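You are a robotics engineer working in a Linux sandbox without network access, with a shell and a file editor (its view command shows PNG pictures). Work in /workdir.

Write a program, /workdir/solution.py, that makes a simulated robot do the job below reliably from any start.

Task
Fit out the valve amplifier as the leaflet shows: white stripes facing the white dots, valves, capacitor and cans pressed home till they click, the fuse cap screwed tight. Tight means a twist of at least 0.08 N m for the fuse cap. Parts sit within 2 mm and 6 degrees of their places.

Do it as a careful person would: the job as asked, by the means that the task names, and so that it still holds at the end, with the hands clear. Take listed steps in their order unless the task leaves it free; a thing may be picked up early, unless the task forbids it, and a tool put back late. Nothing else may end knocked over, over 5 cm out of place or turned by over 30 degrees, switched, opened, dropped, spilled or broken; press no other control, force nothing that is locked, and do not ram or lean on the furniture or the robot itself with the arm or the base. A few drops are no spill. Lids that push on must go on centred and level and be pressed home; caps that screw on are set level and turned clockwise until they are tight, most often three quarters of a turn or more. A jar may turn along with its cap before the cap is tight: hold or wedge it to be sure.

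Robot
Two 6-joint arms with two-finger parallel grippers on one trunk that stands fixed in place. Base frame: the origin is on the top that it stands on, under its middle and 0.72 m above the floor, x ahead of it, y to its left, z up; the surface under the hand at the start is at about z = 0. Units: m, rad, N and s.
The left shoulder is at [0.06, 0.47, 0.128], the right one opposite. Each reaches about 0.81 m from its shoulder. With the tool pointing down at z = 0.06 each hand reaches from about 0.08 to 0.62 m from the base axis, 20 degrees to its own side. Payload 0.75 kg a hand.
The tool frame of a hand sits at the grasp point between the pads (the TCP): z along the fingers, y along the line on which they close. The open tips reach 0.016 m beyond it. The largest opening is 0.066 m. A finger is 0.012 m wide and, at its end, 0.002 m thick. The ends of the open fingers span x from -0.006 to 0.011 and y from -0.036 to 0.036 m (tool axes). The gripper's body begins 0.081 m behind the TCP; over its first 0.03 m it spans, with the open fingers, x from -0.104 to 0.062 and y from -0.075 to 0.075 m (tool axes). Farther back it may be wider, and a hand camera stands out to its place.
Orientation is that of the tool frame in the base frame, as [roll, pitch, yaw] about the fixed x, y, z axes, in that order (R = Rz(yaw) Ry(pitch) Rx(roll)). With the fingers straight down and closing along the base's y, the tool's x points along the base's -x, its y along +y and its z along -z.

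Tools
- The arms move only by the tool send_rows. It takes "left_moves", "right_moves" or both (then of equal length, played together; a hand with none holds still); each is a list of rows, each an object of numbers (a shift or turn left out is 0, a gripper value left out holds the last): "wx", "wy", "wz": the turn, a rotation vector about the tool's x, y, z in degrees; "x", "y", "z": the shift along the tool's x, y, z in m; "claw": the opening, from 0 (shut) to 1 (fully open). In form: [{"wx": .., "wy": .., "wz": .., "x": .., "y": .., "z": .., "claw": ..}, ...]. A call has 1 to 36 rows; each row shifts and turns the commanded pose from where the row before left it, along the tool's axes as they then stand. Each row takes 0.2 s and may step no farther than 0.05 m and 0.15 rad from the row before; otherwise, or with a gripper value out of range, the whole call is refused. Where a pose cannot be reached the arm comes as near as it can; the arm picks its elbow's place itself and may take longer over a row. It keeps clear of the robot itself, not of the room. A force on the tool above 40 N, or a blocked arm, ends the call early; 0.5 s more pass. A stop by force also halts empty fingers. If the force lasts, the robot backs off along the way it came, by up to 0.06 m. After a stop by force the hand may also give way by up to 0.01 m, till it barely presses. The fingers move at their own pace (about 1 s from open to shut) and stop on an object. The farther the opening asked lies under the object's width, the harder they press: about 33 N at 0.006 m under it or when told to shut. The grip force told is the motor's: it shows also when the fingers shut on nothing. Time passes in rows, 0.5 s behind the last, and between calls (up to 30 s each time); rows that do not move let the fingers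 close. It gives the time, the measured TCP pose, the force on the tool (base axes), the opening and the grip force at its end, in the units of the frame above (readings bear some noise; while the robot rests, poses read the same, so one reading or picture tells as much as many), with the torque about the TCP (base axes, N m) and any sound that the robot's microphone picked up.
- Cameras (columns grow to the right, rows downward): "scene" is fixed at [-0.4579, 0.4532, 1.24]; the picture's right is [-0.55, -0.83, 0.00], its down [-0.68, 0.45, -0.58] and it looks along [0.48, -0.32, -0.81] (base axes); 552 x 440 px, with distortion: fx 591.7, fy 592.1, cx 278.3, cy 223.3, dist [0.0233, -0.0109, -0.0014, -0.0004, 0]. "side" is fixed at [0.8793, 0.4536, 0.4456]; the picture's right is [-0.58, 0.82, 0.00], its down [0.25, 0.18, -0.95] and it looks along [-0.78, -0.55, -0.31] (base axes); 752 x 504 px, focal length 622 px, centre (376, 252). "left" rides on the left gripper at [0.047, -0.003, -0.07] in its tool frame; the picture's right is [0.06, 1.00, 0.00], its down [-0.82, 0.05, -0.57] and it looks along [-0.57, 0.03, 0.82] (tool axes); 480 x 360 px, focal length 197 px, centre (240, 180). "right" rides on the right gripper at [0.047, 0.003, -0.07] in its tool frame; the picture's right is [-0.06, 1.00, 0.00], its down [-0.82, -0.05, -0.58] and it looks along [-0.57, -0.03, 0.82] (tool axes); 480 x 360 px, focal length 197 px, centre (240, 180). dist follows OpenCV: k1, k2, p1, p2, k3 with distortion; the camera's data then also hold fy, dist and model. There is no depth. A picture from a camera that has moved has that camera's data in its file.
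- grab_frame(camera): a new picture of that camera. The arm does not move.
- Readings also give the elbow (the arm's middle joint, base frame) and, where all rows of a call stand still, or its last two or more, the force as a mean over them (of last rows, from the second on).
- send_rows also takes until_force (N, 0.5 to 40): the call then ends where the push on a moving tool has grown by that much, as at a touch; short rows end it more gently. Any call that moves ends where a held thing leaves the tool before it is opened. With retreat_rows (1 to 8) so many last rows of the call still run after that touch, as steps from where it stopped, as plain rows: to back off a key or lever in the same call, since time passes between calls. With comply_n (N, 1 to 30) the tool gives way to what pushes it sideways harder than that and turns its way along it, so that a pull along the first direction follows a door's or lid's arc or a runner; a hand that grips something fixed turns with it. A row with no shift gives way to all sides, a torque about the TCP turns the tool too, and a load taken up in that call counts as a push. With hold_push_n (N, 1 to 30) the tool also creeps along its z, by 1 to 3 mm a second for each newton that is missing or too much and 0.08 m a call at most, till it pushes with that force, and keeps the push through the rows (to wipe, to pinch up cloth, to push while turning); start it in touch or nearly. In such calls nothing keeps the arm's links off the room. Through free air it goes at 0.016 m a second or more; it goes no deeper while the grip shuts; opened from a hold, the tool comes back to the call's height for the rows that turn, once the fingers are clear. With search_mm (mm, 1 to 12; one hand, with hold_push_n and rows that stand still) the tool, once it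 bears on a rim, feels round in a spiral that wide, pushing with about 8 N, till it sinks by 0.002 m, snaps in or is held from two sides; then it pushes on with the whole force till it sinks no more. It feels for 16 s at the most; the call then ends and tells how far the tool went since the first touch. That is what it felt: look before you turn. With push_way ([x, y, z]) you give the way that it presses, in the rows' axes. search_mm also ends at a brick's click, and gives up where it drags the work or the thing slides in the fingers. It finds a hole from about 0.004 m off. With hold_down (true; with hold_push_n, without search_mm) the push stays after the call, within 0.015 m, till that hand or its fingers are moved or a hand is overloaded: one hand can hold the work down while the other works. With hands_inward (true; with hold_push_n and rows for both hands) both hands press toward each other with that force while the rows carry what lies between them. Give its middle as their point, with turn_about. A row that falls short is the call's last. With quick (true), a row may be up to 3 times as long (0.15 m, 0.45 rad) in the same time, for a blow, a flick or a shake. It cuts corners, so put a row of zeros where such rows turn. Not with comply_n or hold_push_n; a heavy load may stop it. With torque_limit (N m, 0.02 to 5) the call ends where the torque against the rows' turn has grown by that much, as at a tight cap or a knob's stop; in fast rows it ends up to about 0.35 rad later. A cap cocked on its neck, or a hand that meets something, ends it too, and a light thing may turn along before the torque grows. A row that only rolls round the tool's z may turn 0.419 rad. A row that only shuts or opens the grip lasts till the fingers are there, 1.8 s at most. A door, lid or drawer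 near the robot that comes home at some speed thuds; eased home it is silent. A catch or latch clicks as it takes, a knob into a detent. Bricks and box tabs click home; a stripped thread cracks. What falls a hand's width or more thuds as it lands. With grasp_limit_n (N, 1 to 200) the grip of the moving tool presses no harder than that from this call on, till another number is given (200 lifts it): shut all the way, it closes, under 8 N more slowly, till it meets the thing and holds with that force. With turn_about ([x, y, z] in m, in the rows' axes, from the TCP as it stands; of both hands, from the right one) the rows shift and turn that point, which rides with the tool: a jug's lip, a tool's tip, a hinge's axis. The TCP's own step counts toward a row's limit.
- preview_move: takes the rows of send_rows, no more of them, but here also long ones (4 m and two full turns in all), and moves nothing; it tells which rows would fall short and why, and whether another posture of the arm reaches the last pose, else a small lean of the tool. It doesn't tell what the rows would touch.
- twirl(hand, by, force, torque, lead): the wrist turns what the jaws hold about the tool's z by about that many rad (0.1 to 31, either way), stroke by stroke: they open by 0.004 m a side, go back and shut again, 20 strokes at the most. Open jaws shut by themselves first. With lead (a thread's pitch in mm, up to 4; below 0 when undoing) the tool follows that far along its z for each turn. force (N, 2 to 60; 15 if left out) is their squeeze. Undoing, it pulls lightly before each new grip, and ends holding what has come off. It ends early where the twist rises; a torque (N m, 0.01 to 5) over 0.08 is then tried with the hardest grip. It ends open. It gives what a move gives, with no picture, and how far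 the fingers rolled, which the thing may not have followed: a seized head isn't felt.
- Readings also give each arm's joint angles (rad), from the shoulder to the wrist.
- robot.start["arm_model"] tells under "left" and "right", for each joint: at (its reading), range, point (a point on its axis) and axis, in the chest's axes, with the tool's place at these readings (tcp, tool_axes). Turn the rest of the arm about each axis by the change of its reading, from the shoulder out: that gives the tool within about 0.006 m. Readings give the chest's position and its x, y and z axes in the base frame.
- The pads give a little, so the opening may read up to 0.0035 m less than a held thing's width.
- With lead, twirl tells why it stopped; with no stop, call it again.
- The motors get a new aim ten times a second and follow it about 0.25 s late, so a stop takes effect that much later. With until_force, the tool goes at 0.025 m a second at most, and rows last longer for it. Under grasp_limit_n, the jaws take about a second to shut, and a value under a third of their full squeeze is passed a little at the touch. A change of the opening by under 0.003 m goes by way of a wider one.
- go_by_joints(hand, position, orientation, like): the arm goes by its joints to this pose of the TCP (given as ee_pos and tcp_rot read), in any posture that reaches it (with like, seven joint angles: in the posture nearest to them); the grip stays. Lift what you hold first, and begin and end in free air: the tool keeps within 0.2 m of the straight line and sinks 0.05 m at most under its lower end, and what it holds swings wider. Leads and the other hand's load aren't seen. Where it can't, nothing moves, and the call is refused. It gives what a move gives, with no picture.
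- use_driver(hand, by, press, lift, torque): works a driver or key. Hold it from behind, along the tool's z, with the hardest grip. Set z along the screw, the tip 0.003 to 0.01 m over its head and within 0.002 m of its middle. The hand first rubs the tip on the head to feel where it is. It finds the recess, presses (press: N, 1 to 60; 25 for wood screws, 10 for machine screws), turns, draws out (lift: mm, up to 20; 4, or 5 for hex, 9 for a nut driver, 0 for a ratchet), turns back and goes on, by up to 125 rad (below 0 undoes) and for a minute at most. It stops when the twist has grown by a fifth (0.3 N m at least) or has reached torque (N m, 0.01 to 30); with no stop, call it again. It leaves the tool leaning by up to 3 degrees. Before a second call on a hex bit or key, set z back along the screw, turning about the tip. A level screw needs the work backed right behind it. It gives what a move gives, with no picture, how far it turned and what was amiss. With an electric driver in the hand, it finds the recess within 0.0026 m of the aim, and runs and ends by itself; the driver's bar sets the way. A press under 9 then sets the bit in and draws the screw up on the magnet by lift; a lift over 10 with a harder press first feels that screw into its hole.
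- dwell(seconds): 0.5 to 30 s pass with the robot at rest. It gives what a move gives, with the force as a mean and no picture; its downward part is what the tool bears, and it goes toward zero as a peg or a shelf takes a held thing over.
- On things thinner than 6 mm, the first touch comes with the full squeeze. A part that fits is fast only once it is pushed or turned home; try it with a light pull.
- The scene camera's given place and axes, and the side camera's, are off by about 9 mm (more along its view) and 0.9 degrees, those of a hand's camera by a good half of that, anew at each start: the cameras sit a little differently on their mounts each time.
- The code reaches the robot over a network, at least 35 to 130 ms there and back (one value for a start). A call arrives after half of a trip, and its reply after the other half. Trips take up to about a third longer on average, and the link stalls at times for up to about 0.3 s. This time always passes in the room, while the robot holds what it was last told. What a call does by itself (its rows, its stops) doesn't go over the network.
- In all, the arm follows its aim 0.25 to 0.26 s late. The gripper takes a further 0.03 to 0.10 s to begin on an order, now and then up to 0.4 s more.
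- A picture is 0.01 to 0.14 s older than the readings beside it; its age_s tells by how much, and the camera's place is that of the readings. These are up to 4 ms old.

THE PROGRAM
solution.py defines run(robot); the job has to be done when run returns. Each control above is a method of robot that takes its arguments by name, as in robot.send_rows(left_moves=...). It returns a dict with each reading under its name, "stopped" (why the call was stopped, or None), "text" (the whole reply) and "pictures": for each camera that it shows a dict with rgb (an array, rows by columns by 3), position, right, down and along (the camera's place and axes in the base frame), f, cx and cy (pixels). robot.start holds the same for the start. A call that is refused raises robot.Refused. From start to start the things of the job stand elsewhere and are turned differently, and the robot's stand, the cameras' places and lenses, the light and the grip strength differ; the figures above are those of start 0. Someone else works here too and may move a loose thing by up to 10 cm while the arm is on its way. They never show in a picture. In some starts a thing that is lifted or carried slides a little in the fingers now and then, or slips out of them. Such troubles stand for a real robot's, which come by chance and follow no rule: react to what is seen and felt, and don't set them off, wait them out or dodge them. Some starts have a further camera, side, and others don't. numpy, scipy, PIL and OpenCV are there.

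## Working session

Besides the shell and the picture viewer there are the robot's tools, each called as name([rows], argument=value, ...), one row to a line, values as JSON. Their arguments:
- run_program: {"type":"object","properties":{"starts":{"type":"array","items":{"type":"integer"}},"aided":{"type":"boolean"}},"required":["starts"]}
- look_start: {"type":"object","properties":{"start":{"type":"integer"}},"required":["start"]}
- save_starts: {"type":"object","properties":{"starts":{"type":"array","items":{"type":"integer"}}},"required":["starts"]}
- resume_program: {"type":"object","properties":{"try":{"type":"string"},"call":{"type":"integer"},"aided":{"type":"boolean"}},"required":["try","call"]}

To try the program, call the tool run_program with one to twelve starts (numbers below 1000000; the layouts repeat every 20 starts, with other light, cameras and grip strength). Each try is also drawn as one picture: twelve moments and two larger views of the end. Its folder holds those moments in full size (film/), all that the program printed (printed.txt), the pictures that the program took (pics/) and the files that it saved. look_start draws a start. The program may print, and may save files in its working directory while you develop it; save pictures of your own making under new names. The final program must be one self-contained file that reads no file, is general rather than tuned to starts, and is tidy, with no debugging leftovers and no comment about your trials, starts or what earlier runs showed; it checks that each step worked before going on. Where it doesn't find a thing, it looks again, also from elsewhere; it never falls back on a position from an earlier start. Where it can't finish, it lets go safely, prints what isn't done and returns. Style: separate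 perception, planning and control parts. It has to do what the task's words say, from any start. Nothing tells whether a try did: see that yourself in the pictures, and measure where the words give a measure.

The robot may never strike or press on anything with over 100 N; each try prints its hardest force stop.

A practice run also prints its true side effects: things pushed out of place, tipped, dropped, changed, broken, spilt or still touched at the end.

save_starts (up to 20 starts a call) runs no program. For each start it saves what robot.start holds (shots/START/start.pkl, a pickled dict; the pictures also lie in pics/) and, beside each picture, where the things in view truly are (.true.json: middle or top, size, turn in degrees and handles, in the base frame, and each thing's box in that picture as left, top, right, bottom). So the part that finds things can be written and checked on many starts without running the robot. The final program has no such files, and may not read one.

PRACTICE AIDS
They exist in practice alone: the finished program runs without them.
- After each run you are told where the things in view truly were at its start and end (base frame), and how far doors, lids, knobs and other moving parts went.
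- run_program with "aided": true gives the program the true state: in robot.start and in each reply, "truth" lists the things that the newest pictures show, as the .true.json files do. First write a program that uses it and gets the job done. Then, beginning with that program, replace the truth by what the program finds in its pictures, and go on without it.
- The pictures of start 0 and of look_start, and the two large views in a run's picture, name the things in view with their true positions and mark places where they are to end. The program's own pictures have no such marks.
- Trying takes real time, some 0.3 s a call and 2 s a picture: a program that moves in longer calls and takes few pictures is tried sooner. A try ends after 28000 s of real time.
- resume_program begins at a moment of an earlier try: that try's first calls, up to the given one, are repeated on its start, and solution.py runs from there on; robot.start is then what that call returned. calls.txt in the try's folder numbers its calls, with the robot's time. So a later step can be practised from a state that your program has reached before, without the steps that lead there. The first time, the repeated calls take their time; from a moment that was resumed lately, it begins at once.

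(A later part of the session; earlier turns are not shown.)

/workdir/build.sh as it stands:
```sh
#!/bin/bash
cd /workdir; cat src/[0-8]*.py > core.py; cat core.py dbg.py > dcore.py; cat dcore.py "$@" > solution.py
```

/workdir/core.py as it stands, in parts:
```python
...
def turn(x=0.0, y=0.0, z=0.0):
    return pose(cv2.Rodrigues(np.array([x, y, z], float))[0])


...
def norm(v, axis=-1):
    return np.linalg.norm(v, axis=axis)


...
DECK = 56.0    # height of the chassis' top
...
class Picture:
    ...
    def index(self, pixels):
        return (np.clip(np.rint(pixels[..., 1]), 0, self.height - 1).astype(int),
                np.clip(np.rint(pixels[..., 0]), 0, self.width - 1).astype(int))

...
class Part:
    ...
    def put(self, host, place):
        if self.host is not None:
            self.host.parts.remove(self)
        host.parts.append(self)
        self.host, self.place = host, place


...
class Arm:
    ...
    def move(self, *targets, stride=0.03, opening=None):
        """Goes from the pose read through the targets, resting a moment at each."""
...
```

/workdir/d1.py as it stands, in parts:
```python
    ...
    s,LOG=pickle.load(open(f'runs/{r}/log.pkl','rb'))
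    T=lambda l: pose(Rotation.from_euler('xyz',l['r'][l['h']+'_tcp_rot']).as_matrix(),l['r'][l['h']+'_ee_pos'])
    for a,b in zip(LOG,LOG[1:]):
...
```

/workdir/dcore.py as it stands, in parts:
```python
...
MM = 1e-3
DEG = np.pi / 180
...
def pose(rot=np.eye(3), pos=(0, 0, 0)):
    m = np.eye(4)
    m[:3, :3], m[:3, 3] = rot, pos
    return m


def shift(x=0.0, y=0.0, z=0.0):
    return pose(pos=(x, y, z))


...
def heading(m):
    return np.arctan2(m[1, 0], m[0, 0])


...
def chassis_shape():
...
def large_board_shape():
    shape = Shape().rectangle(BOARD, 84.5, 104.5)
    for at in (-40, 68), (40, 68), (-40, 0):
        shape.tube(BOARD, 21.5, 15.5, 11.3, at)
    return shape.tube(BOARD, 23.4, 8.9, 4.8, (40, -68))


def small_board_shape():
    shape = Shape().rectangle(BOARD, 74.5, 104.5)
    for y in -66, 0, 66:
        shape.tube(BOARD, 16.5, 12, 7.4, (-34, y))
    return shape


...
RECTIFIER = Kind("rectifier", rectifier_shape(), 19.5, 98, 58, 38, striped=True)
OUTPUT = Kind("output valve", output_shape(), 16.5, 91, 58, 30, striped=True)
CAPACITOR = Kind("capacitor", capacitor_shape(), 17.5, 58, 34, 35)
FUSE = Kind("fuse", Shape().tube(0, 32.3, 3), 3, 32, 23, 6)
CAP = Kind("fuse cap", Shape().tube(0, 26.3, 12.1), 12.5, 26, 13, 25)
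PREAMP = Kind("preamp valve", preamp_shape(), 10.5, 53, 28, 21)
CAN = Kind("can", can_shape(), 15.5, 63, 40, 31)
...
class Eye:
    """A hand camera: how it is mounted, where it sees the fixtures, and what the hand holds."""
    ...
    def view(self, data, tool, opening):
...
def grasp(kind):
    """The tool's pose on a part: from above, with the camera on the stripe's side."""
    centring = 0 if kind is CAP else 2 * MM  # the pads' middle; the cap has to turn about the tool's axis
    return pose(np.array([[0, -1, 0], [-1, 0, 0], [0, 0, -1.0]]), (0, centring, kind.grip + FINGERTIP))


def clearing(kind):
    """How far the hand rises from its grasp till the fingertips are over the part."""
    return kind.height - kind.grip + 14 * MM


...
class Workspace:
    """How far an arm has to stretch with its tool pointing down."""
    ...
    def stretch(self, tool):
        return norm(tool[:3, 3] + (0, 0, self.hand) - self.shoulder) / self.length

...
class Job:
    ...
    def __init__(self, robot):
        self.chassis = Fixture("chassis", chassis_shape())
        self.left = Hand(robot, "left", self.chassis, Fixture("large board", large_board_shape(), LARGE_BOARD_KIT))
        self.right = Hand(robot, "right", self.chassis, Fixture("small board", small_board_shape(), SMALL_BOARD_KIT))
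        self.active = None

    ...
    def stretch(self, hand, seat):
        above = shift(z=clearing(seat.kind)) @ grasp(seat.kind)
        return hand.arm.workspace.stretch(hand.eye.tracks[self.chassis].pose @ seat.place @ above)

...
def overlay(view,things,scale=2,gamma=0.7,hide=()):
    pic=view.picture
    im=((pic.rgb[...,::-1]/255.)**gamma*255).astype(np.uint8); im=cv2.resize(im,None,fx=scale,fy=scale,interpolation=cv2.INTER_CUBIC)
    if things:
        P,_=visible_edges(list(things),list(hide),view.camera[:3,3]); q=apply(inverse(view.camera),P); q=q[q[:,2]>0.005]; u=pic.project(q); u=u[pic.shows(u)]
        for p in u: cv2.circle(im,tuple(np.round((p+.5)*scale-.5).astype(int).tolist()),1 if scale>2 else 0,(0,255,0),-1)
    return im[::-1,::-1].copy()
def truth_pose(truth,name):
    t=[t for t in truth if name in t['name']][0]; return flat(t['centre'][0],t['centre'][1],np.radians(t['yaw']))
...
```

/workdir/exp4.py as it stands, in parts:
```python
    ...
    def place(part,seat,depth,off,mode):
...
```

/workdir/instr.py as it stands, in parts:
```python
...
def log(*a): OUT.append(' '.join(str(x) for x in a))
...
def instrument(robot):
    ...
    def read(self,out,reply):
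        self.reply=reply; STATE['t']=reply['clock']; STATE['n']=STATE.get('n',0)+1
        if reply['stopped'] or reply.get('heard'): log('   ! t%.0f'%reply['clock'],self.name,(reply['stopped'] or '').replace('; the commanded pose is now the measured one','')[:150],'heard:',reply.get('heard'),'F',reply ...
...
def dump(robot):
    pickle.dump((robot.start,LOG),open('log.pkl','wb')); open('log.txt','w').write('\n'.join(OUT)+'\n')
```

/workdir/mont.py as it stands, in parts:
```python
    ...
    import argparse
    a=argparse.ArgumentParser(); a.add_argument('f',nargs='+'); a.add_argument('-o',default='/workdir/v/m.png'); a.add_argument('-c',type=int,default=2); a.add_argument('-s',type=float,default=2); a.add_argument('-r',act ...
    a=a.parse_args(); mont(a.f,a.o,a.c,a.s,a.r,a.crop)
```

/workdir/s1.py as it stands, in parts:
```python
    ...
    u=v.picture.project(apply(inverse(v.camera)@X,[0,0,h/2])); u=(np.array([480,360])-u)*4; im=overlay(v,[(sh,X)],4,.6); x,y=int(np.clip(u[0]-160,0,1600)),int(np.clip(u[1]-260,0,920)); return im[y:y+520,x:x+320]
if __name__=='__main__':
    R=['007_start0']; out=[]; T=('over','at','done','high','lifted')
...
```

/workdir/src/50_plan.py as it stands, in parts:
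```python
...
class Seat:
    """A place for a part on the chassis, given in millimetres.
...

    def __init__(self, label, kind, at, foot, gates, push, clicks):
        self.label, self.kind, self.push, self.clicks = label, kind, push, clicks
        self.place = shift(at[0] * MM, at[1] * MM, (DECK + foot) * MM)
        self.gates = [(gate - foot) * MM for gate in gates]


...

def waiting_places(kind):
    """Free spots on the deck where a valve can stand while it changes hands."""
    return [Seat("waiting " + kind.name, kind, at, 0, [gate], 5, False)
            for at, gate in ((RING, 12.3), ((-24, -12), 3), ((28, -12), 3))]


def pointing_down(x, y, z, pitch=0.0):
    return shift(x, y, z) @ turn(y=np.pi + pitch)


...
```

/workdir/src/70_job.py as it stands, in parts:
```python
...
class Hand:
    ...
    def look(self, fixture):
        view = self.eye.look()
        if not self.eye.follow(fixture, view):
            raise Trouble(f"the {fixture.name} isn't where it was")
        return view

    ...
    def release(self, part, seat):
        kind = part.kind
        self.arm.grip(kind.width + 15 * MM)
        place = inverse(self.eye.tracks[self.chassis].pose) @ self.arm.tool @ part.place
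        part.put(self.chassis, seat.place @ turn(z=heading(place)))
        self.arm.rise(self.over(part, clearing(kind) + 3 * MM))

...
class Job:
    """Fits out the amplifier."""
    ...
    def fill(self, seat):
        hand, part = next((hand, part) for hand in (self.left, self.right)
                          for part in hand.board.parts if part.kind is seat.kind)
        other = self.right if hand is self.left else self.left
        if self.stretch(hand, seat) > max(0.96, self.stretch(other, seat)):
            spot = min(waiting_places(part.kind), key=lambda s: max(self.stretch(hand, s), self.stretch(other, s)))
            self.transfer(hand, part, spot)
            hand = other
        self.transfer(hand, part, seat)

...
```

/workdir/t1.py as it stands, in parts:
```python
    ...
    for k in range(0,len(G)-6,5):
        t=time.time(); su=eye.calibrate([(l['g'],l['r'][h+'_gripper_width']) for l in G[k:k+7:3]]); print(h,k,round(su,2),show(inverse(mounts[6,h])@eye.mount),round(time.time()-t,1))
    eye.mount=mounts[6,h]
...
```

```bash
cd /workdir && cat > lv.py <<'E'
# view logged pictures with overlays: python3 lv.py RUN k1 k2 ... [-s scale] [-c cols] [--crop l t r b]
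import sys,argparse
from dcore import *
ap=argparse.ArgumentParser(); ap.add_argument('run'); ap.add_argument('ks',type=int,nargs='+'); ap.add_argument('-s',type=float,default=1); ap.add_argument('-c',type=int,default=3); ap.add_argument('--crop',type=int,nargs=4); ap.add_argument('-n',action='store_true'); ap.add_argument('-o',default='v/a.png')
def load(run):
    start,LOG=pickle.load(open(f'runs/{run}/log.pkl','rb'))
    for e in LOG:
        if e['d']['rgb'].ndim<3: e['d']['rgb']=cv2.imdecode(e['d']['rgb'],1)
    return start,LOG
KINDS={k.name:k for k in (RECTIFIER,OUTPUT,CAPACITOR,FUSE,CAP,PREAMP,CAN)}
SHAPES={'chassis':chassis_shape(),'large board':large_board_shape(),'small board':small_board_shape()}
def tool_of(e):
    h=e['h']; return pose(Rotation.from_euler('xyz',e['r'][h+'_tcp_rot']).as_matrix(),e['r'][h+'_ee_pos'])
def view_of(e):
    eye=Eye.__new__(Eye); eye.mount=e['mount']; return eye.view(e['d'],tool_of(e),e['r'][e['h']+'_gripper_width'])
if __name__=='__main__':
    a=ap.parse_args(); start,LOG=load(a.run); ims=[]
    for k in a.ks:
        e=LOG[k]; v=view_of(e); things=[]
        if 'track' in e and not a.n: things=[(SHAPES[e['F']],e['track'])]
        if e.get('kind') and not a.n: things.append((KINDS[e['kind']].shape,e['part']))
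        im=overlay(v,things,scale=3)
        if a.crop: l,t,r,b=[3*x for x in a.crop]; im=im[t:b,l:r]
        im=cv2.resize(im,None,fx=a.s/3,fy=a.s/3,interpolation=cv2.INTER_AREA); cv2.putText(im,str(k),(3,14),0,0.5,(0,255,255),1); ims.append(im)
    while len(ims)%a.c and len(ims)>a.c: ims.append(ims[0]*0)
    cv2.imwrite(a.o,np.vstack([np.hstack(ims[i:i+a.c]) for i in range(0,len(ims),a.c)]))
E
python3 lv.py 012_start2 26 27 28 29 30 31 -s 2.4 --crop 150 130 330 320
```

```text
(no output)
```

View /workdir/v/a.png

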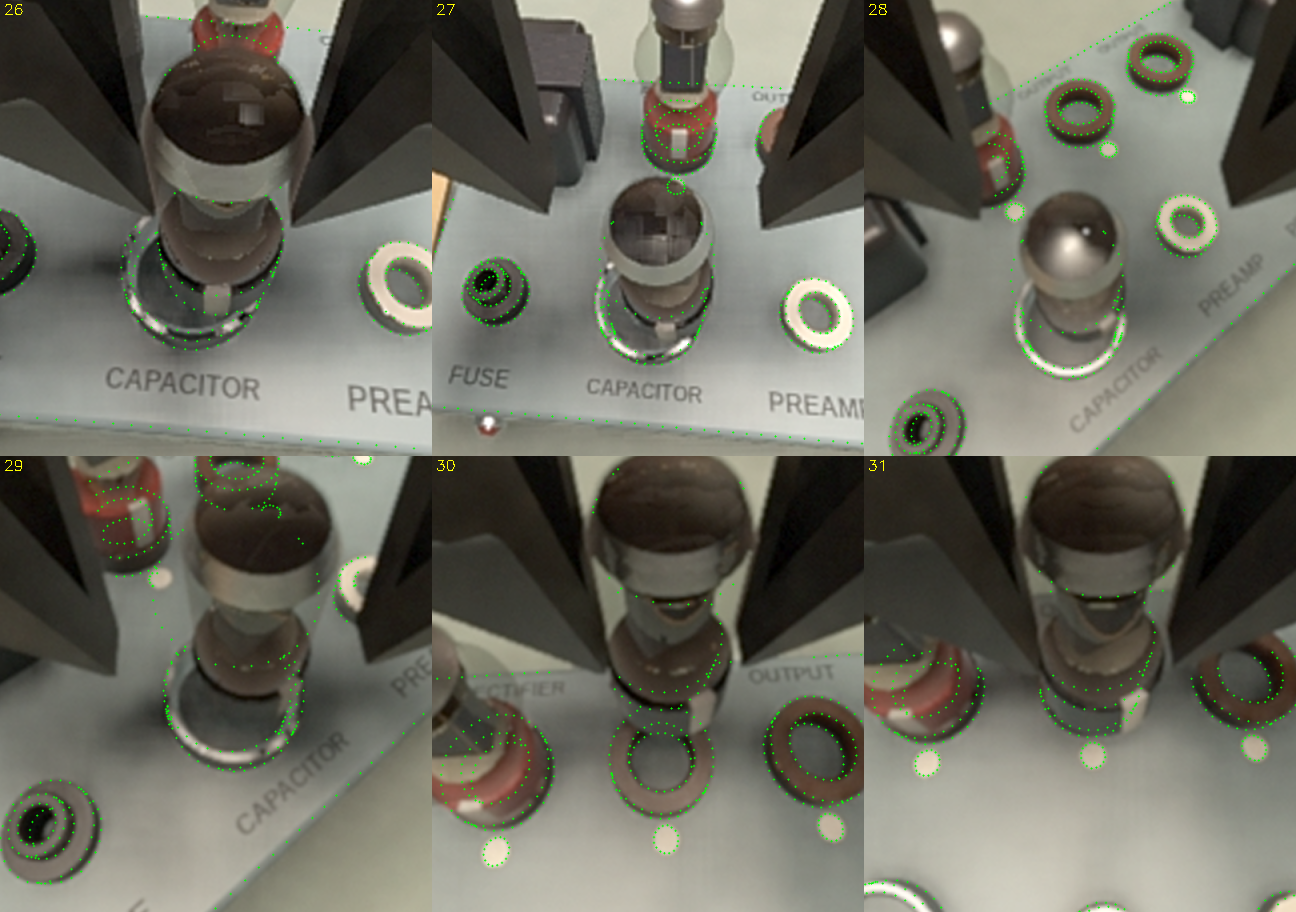

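```bash
cd /workdir && cat > r2.py <<'E'
from dcore import *
import json,glob
spots=[(-64,-38,0),(-35,0,0),(-24,-12,0),(-56,40,0),(0,40,0),(56,40,0),(-60,-112,-56),(0,-112,-56)]
print(spots)
for s in range(20):
    st=pickle.load(open(f'shots/{s}/start.pkl','rb')); tr=json.load(open(glob.glob(f'shots/{s}/pics/*scene.true.json')[0]))['things']
    try: C=truth_pose(tr,'chassis')
    except: continue
    row=''
    for u,v,z in spots:
        T=C@shift(u*MM,v*MM,(56+z+clearing(OUTPUT)/MM)*MM)@grasp(OUTPUT)
        row+=' | %.2f %.2f'%(Workspace(st,'left').stretch(T),Workspace(st,'right').stretch(T))
    print('%2d'%s,np.round(C[:2,3],2),'%4.0f'%(heading(C)/DEG),row)
w=Workspace(st,'left'); print(w.length,w.hand,w.shoulder)
E
python3 r2.py; grep -E "foot|!|==" runs/012_start3/log.txt | grep -v "take_hold\|carry\|release" | cut -c1-170
```

```text
[(-64, -38, 0), (-35, 0, 0), (-24, -12, 0), (-56, 40, 0), (0, 40, 0), (56, 40, 0), (-60, -112, -56), (0, -112, -56)]
 0 [ 0.19 -0.  ]  -98  | 0.80 0.99 | 0.86 0.95 | 0.87 0.93 | 0.86 0.99 | 0.93 0.91 | 1.01 0.83 | 0.73 0.95 | 0.82 0.86
 1 [0.19 0.01]  -81  | 0.80 0.98 | 0.85 0.96 | 0.86 0.94 | 0.83 1.02 | 0.91 0.94 | 0.99 0.87 | 0.77 0.91 | 0.86 0.82
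 2 [ 0.24 -0.09]  -96  | 0.95 0.88 | 1.01 0.85 | 1.02 0.83 | 1.01 0.90 | 1.09 0.83 | 1.17 0.75 | 0.88 0.81 | 0.97 0.72
 3 [ 0.17 -0.01]  -81  | 0.81 0.96 | 0.85 0.94 | 0.87 0.92 | 0.83 0.99 | 0.91 0.91 | 0.99 0.84 | 0.78 0.89 | 0.87 0.80
 4 [ 0.24 -0.05] -101  | 0.89 0.94 | 0.96 0.91 | 0.96 0.89 | 0.97 0.95 | 1.03 0.87 | 1.11 0.80 | 0.81 0.89 | 0.90 0.80
 5 [ 0.24 -0.09]  -92  | 0.95 0.87 | 1.01 0.85 | 1.02 0.83 | 1.00 0.90 | 1.08 0.83 | 1.16 0.76 | 0.89 0.80 | 0.98 0.71
 6 [0.26 0.  ]  -81  | 0.83 1.00 | 0.88 0.98 | 0.89 0.96 | 0.87 1.04 | 0.95 0.97 | 1.03 0.91 | 0.78 0.92 | 0.87 0.83
 7 [ 0.18 -0.  ]  -82  | 0.81 0.97 | 0.85 0.94 | 0.87 0.92 | 0.83 0.99 | 0.91 0.92 | 0.99 0.85 | 0.78 0.90 | 0.87 0.81
 8 [0.19 0.01] -100  | 0.79 1.01 | 0.85 0.97 | 0.86 0.95 | 0.85 1.01 | 0.92 0.92 | 1.00 0.84 | 0.71 0.97 | 0.80 0.88
 9 [ 0.19 -0.05]  -85  | 0.87 0.91 | 0.92 0.89 | 0.93 0.87 | 0.90 0.94 | 0.98 0.86 | 1.06 0.79 | 0.83 0.85 | 0.92 0.76
10 [ 0.23 -0.06]  -95  | 0.90 0.92 | 0.96 0.89 | 0.97 0.87 | 0.96 0.94 | 1.03 0.86 | 1.11 0.79 | 0.83 0.86 | 0.92 0.77
11 [ 0.26 -0.  ]  -85  | 0.83 1.00 | 0.89 0.98 | 0.90 0.96 | 0.88 1.04 | 0.96 0.96 | 1.04 0.89 | 0.78 0.92 | 0.87 0.83
12 [0.23 0.01]  -89  | 0.80 1.01 | 0.86 0.98 | 0.87 0.96 | 0.85 1.04 | 0.93 0.96 | 1.01 0.88 | 0.74 0.95 | 0.83 0.86
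13 [0.19 0.01]  -84  | 0.79 0.99 | 0.84 0.96 | 0.86 0.94 | 0.83 1.01 | 0.91 0.94 | 0.99 0.87 | 0.76 0.92 | 0.85 0.83
14 [ 0.23 -0.01]  -87  | 0.84 0.98 | 0.89 0.96 | 0.90 0.93 | 0.88 1.01 | 0.96 0.93 | 1.04 0.86 | 0.78 0.91 | 0.87 0.82
15 [ 0.23 -0.08]  -89  | 0.93 0.88 | 0.99 0.86 | 1.00 0.84 | 0.98 0.91 | 1.06 0.84 | 1.14 0.77 | 0.88 0.81 | 0.97 0.72
16 [0.22 0.01]  -99  | 0.80 1.02 | 0.86 0.98 | 0.87 0.96 | 0.87 1.02 | 0.94 0.94 | 1.01 0.86 | 0.72 0.97 | 0.80 0.88
17 [0.17 0.  ]  -80  | 0.80 0.97 | 0.84 0.95 | 0.85 0.93 | 0.82 1.00 | 0.90 0.93 | 0.98 0.86 | 0.77 0.91 | 0.86 0.82
18 [0.24 0.  ]  -98  | 0.81 1.02 | 0.88 0.99 | 0.88 0.97 | 0.89 1.03 | 0.95 0.95 | 1.02 0.87 | 0.73 0.97 | 0.82 0.88
19 [0.21 0.  ] -105  | 0.81 1.01 | 0.87 0.96 | 0.87 0.95 | 0.88 1.00 | 0.95 0.92 | 1.02 0.84 | 0.72 0.98 | 0.80 0.88
0.6058487024532813 0.19972596225829028 [0.0601 0.4701 0.128 ]
== t79 left insert rectifier
      foot >seek t83 mm [-55.6  40.   72.5] deg [ 0.   0.2 -0.4]
   ! t92 left stopped in row 8 (left hand): it sank and bears again, or is held from two sides heard: snap F [1.3, -2.0, 1.7] Tz 0.01 w 37.5 p [0.2036, 0.0545, 0.1286]
      foot seek> t92 mm [-55.8  42.3  56.7] deg [ 1.  -1.   0.1]
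== t124 left insert middle output valve
      foot >seek t129 mm [-0.5 40.5 70.8] deg [-0.  -0.  -0.1]
   ! t132 left stopped in row 8 (left hand): it sank and bears again, or is held from two sides heard: snap F [-1.7, 4.3, -4.7] Tz 0.0 w 28.6 p [0.2126, -0.0011, 0.1279]
      foot seek> t132 mm [ 0.  41.1 56.6] deg [ 0.2 -0.5 -0.2]
== t157 left insert waiting output valve
      foot >press t163 mm [-23.6 -11.2  64.7] deg [ 0.2 -0.2  0.2]
      foot press> t168 mm [-21.  -11.2  56. ] deg [ 0.3 -0.8 -0.1]
== t200 right insert right output valve
      foot >seek t207 mm [54.8 39.9 72.4] deg [-0.1  0.1  0.4]
   ! t210 right stopped in row 8 (right hand): it sank and bears again, or is held from two sides heard: snap F [-1.1, -1.5, -0.2] Tz -0.01 w 28.5 p [0.2129, -0.0537, 0.1
      foot seek> t210 mm [57.6 43.4 56.7] deg [ 0.4  0.1 -0.4]
== t234 left insert capacitor
      foot >seek t237 mm [-63.9 -37.8  76.1] deg [-0.1 -0.   0. ]
   ! t243 left stopped in row 8 (left hand): it sank and bears again, or is held from two sides heard: snap F [-0.1, 0.7, -0.2] Tz 0.0 w 33.1 p [0.1259, 0.0508, 0.103]
      foot seek> t243 mm [-64.4 -38.4  55.8] deg [-0.1 -0.   0. ]
== t262 left insert fuse
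      foot >press t268 mm [-126.5  -38.2   81.3] deg [0.1 0.3 0.2]
      foot press> t274 mm [-125.8  -38.6   55.6] deg [0.1 0.  0.2]
== t296 left insert fuse cap
      foot >press t304 mm [-126.3  -38.    81.7] deg [ 0.1  0.1 -0.2]
      foot press> t309 mm [-126.3  -36.5   66.3] deg [ 0.1 -0.2 -0. ]
== t309 left screw fuse cap
   ! t391 left stopped in row 11 (left hand): the torque grew by the amount asked heard: None F [0.9, -0.2, 0.6] Tz -0.13 w 23.5 p [0.1159, 0.112, 0.0958]
   ! t398 left stopped in row 3 (left hand): the torque grew by the amount asked heard: None F [0.1, -0.6, 0.3] Tz -0.13 w 23.5 p [0.115, 0.1107, 0.0957]
== t423 right insert left preamp valve
      foot >seek t432 mm [  0.8 -38.4  68.6] deg [-0. -0.  0.]
   ! t434 right stopped in row 8 (right hand): it sank and bears again, or is held from two sides heard: snap F [-1.2, 1.0, -1.9] Tz -0.01 w 19.5 p [0.1272, -0.0116, 0.10
      foot seek> t434 mm [ -0.3 -36.8  60. ] deg [ 0.4  1.3 -0.2]
== t458 right insert middle preamp valve
      foot >seek t464 mm [ 56.  -37.9  70.1] deg [-0.1 -0.   0.1]
   ! t467 right stopped in row 8 (right hand): it sank and bears again, or is held from two sides heard: snap F [-0.1, 1.0, 0.8] Tz -0.03 w 19.8 p [0.136, -0.0662, 0.1027
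      foot seek> t467 mm [ 56.7 -36.4  60. ] deg [-0.   0.1 -0.2]
== t490 right insert right preamp valve
      foot >seek t497 mm [112.1 -39.1  69.8] deg [-0.3 -0.3  0.3]
   ! t499 right stopped in row 8 (right hand): it sank and bears again, or is held from two sides heard: snap F [0.7, 1.7, 1.5] Tz 0.01 w 19.6 p [0.1425, -0.121, 0.1019]
      foot seek> t499 mm [112.9 -37.1  59.6] deg [-0.1 -0.2  0.1]
== t521 right insert left can
      foot >seek t534 mm [ -0.1 -37.8  69.3] deg [-0.1  0.1 -0.4]
   ! t537 right stopped in row 8 (right hand): it sank and bears again, or is held from two sides heard: snap F [0.6, 0.6, -0.4] Tz -0.03 w 29.7 p [0.1262, -0.0112, 0.112
      foot seek> t537 mm [  0.8 -35.9  55.8] deg [-0.1  0.  -0.7]
== t560 right insert middle can
      foot >seek t575 mm [ 56.7 -39.7  68.3] deg [-0.3 -0.1 -0. ]
   ! t586 right stopped in row 8 (right hand): it sank and bears again, or is held from two sides heard: snap F [0.8, 1.9, 0.6] Tz -0.02 w 30.0 p [0.136, -0.0669, 0.1104]
      foot seek> t586 mm [ 56.3 -34.8  54.8] deg [0.6 1.6 0.1]
== t613 right insert right can
      foot >seek t629 mm [111.7 -38.   70.1] deg [-0.1  0.1 -0.4]
   ! t632 right stopped in row 8 (right hand): it sank and bears again, or is held from two sides heard: snap F [0.2, 1.0, 1.3] Tz 0.0 w 30.1 p [0.1423, -0.1212, 0.1115]
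      foot seek> t632 mm [112.1 -36.   56. ] deg [ 0.3  0.8 -0.5]
```

```bash
cd /workdir && cat > sm.py <<'E'
# summary of a run's log: worst supports, big corrections, troubles
import re,sys
for run in sys.argv[1:]:
    L=open(f'runs/{run}/log.txt').read().split('\n'); print('#####',run); head=None; shown=None
    for i,l in enumerate(L):
        if l.startswith('=='): head=l
        flag=l.startswith('TROUBLE') or ('!' in l[:5] and not ('heard: snap ' in l and 'it sank' in l) and 'torque grew' not in l)
        m=re.search(r'([\d.]+)/(\d+) mm \[(.*?)\] deg \[(.*?)\]',l)
        if m and head:
            s=float(m[1]); d=[abs(float(x)) for x in m[3].split()]; r=[abs(float(x)) for x in m[4].split()]
            if 'held' in l: flag=s<0.55 or max(d[0],d[2])>2 or d[1]>3.5 or max(r)>3.5
            elif 'stands' in l: flag=s<0.48 or max(d)>2
            else: flag=s<0.52 or max(d)>9 or max(r)>2
        m=re.search(r'stripe (\S+) \((\S+)\)',l)
        if m and head and 'take_hold' not in head: flag=abs(float(m[1]))>4 and float(m[2])>0.12
        m=re.search(r'  T (.*) \[.*tilt (\d+) \((\d+) mm',l)
        if m: flag=int(m[2])>4 or (('board' in m[1] or 'chassis' in m[1] or 'leaflet' in m[1]) and int(m[3])>4) or (head is None or 'take_hold' in head) and int(m[3])>4
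        if flag:
            if shown!=head: print(head); shown=head
            print(l[:190])
E
python3 sm.py 012_start3 012_start4; grep -A32 "take_hold preamp" runs/012_start4/log.txt | tail -36 | cut -c1-150
```

```text
##### 012_start3
== t168 left release waiting output valve
      output valve stands 0.73/71 mm [2.9 1.6 0. ] deg [-0. -0.  0.]
== t178 right take_hold output valve
  [27] t182 chassis 0.75/890 mm [  8.9  -5.  -15.2] deg [-1.9 -2.  -0.2]
== t197 right carry right output valve
  [29] t200 chassis 0.74/344 mm [-5.9 -2.   9.2] deg [0.2 0.7 0. ]
      stripe 6.9 (0.25)
== t200 right insert right output valve
      stripe 7.6 (0.35)
== t293 left carry fuse cap
      fuse cap held 0.79/29 mm [-0.2  0.3 -2.4] deg [-1.1  0.   0. ]
== t405 right take_hold preamp valve
  [58] t408 small board 0.78/499 mm [21.1 -3.9 -6.8] deg [-1.  -2.4 -1.8]
== t419 right carry left preamp valve
  [60] t423 chassis 0.71/657 mm [ 5.5  0.6 -9.7] deg [-0.3 -0.7 -0.4]
##### 012_start4
== t96 left release waiting rectifier
      rectifier stands 0.52/59 mm [ 0.4 -5.2 -0. ] deg [ 0.  0. -0.]
== t106 right take_hold rectifier
      rectifier stands 0.43/70 mm [-0.1  0.5  0. ] deg [ 0. -0.  0.]
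== t126 right carry rectifier
      rectifier held 0.41/74 mm [0.2 7.  1.6] deg [ 4.3 -0.2 -0. ]
      rectifier held 0.64/77 mm [ 3.  10.9  1.1] deg [ 0.3 -1.9 -0. ]
== t141 right release rectifier
      rectifier stands 0.69/69 mm [-0.3 -2.9  0. ] deg [-0. -0. -0.]
== t166 left carry waiting output valve
      stripe 13.3 (0.22)
== t180 left release waiting output valve
      output valve stands 0.56/69 mm [2.3 1.3 0. ] deg [-0.  0.  0.]
== t219 right release middle output valve
      output valve stands 0.68/67 mm [-0.3 -3.2 -0. ] deg [ 0. -0. -0.]
== t260 left release waiting output valve
      output valve stands 0.59/68 mm [2.8 0.9 0. ] deg [-0.  0.  0.]
== t387 left carry fuse cap
      fuse cap held 0.80/32 mm [-0.2  0.5 -2.2] deg [-1.1  0.   0. ]
        T preamp valve [0.193, -0.101, 0.086] yaw -101.0 tilt 0 (18 mm)
  [78] t583 chassis 0.68/663 mm [-0.1  1.3 -0.1] deg [-0.1 -0.  -0.1]
      preamp valve stands 0.77/57 mm [0.1 0.3 0. ] deg [-0.  0.  0.]
== t583 right take_hold preamp valve
  [79] t589 small board 0.76/303 mm [ 4.2  0.3 -2.1] deg [-0.1 -0.4 -0.3]
      preamp valve stands 0.80/56 mm [0.  0.1 0. ] deg [0. 0. 0.]
  [80] t592 small board 0.71/190 mm [-1.9 -1.9 -0.1] deg [-0.1  0.1  0.4]
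      preamp valve stands 0.81/57 mm [0. 0. 0.] deg [-0.  0.  0.]
== t603 right carry right preamp valve
        T preamp valve [0.184, -0.153, 0.124] yaw -82.0 tilt 1 (255 mm)
  [81] t607 chassis 0.66/455 mm [ 0.6 -0.6  1.2] deg [ 0.1 -0.1 -0.1]
      preamp valve held 0.93/23 mm [ 0.1 -0.3  0.4] deg [-0.1 -0.   0. ]
== t607 right insert right preamp valve
        T preamp valve [0.182, -0.156, 0.103] yaw -83.0 tilt 1 (21 mm)
  [82] t610 chassis 0.67/330 mm [ 0.1 -1.4 -0.1] deg [-0.   0.   0.2]
      preamp valve held 0.92/23 mm [ 0.1 -0.1  0.1] deg [-0.1 -0.   0. ]
      foot >seek t612 mm [111.3 -37.6  70.6] deg [ 0.   0.2 -0.3]
   ! t615 right stopped in row 8 (right hand): it sank and bears again, or is held from two sides heard: snap F [0.5, -1.2, 0.8] Tz 0.0 w 19.4 p [0.18
      foot seek> t615 mm [111.6 -38.3  58.7] deg [ 0.   0.3 -0.2]
== t615 right release right preamp valve
        T preamp valve [0.182, -0.156, 0.086] yaw -83.0 tilt 0 (17 mm)
  [83] t618 chassis 0.65/455 mm [ 0.2  2.1 -0.6] deg [ 0.1 -0.2  0.1]
      preamp valve stands 0.69/57 mm [-0.   0.2 -0. ] deg [-0.  0. -0.]
== t618 right take_hold can
  [84] t623 small board 0.85/520 mm [1.4 1.8 2.8] deg [ 0.2  0.1 -0.2]
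      can stands 0.70/90 mm [ 0.  -0.1 -0. ] deg [-0.  0. -0.]
  [85] t626 small board 0.83/442 mm [-2.6 -2.  -0.3] deg [-0.2  0.2  0.5]
      can stands 0.77/89 mm [ 0. -0.  0.] deg [-0. -0.  0.]
== t634 right carry left can
        T screening can [0.201, -0.045, 0.17] yaw -100.0 tilt 1 (337 mm)
  [86] t638 chassis 0.70/662 mm [-0.8  1.8 -0.4] deg [-0.2  0.3 -0.7]
      can held 0.75/75 mm [ 0.2 -0.4 -0.1] deg [-0.2 -0.1  0. ]
== t638 right insert left can
        T screening can [0.205, -0.045, 0.154] yaw -101.0 tilt 1 (16 mm)
  [87] t641 chassis 0.69/665 mm [ 0.3 -0.6 -0.4] deg [ 0. -0.  0.]
      can held 0.76/74 mm [ 0.  -0.   0.1] deg [ 0. -0. -0.]
```

```bash
cd /workdir && python3 - <<'E'
s=open('src/50_plan.py').read()
a=s.index('def waiting_places'); b=s.index('def pointing_down')
s=s[:a]+'''def waiting_places(kind):
    """Free spots on the deck and on the table before it, where a part can stand while it changes hands."""
    return [Seat("waiting " + kind.name, kind, at, foot, [foot + 3], 5, False, socket=False)
            for at, foot in (((-26, -10), 0), ((28, -10), 0), ((-50, -115), -DECK), ((0, -115), -DECK))]


'''+s[b:]
s=s.replace('''push, clicks):
        self.label, self.kind, self.push, self.clicks = label, kind, push, clicks''','''push, clicks, socket=True):
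        self.label, self.kind, self.push, self.clicks, self.socket = label, kind, push, clicks, socket''')
open('src/50_plan.py','w').write(s)
s=open('src/70_job.py').read()
s=s.replace('''        part.put(self.chassis, seat.place @ turn(z=heading(place)))
''','''        foot = seat.place if seat.socket else shift(*place[:2, 3], seat.place[2, 3])
        part.put(self.chassis, foot @ turn(z=heading(place)))
''')
s=s.replace('''            spot = min(waiting_places(part.kind), key=lambda s: max(self.stretch(hand, s), self.stretch(other, s)))
''','''            spots = [s for s in waiting_places(part.kind)
                     if norm((hand.eye.tracks[self.chassis].pose @ s.place)[:2, 3]) > 0.11]
            spot = min(spots, key=lambda s: max(self.stretch(hand, s), self.stretch(other, s), 0.93))
''')
open('src/70_job.py','w').write(s)
E
cat > tail.py <<'E'
def run(robot):
    instrument(robot)
    try:
        job=Job(robot)
        try: job.run(); print('FINISHED')
        except Trouble as e:
            hand=job.active
            for c in ('scene','side'):
                try: robot.grab_frame(camera=c)
                except Exception: pass
            try:
                hand.arm.move(shift(z=0.07)@hand.arm.tool); hand.eye.look()
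            except Trouble: pass
    finally:
        robot.grab_frame(camera='scene'); dump(robot)
E
./build.sh instr.py tail.py && python3 -c "import solution"
```

```text
(no output)
```

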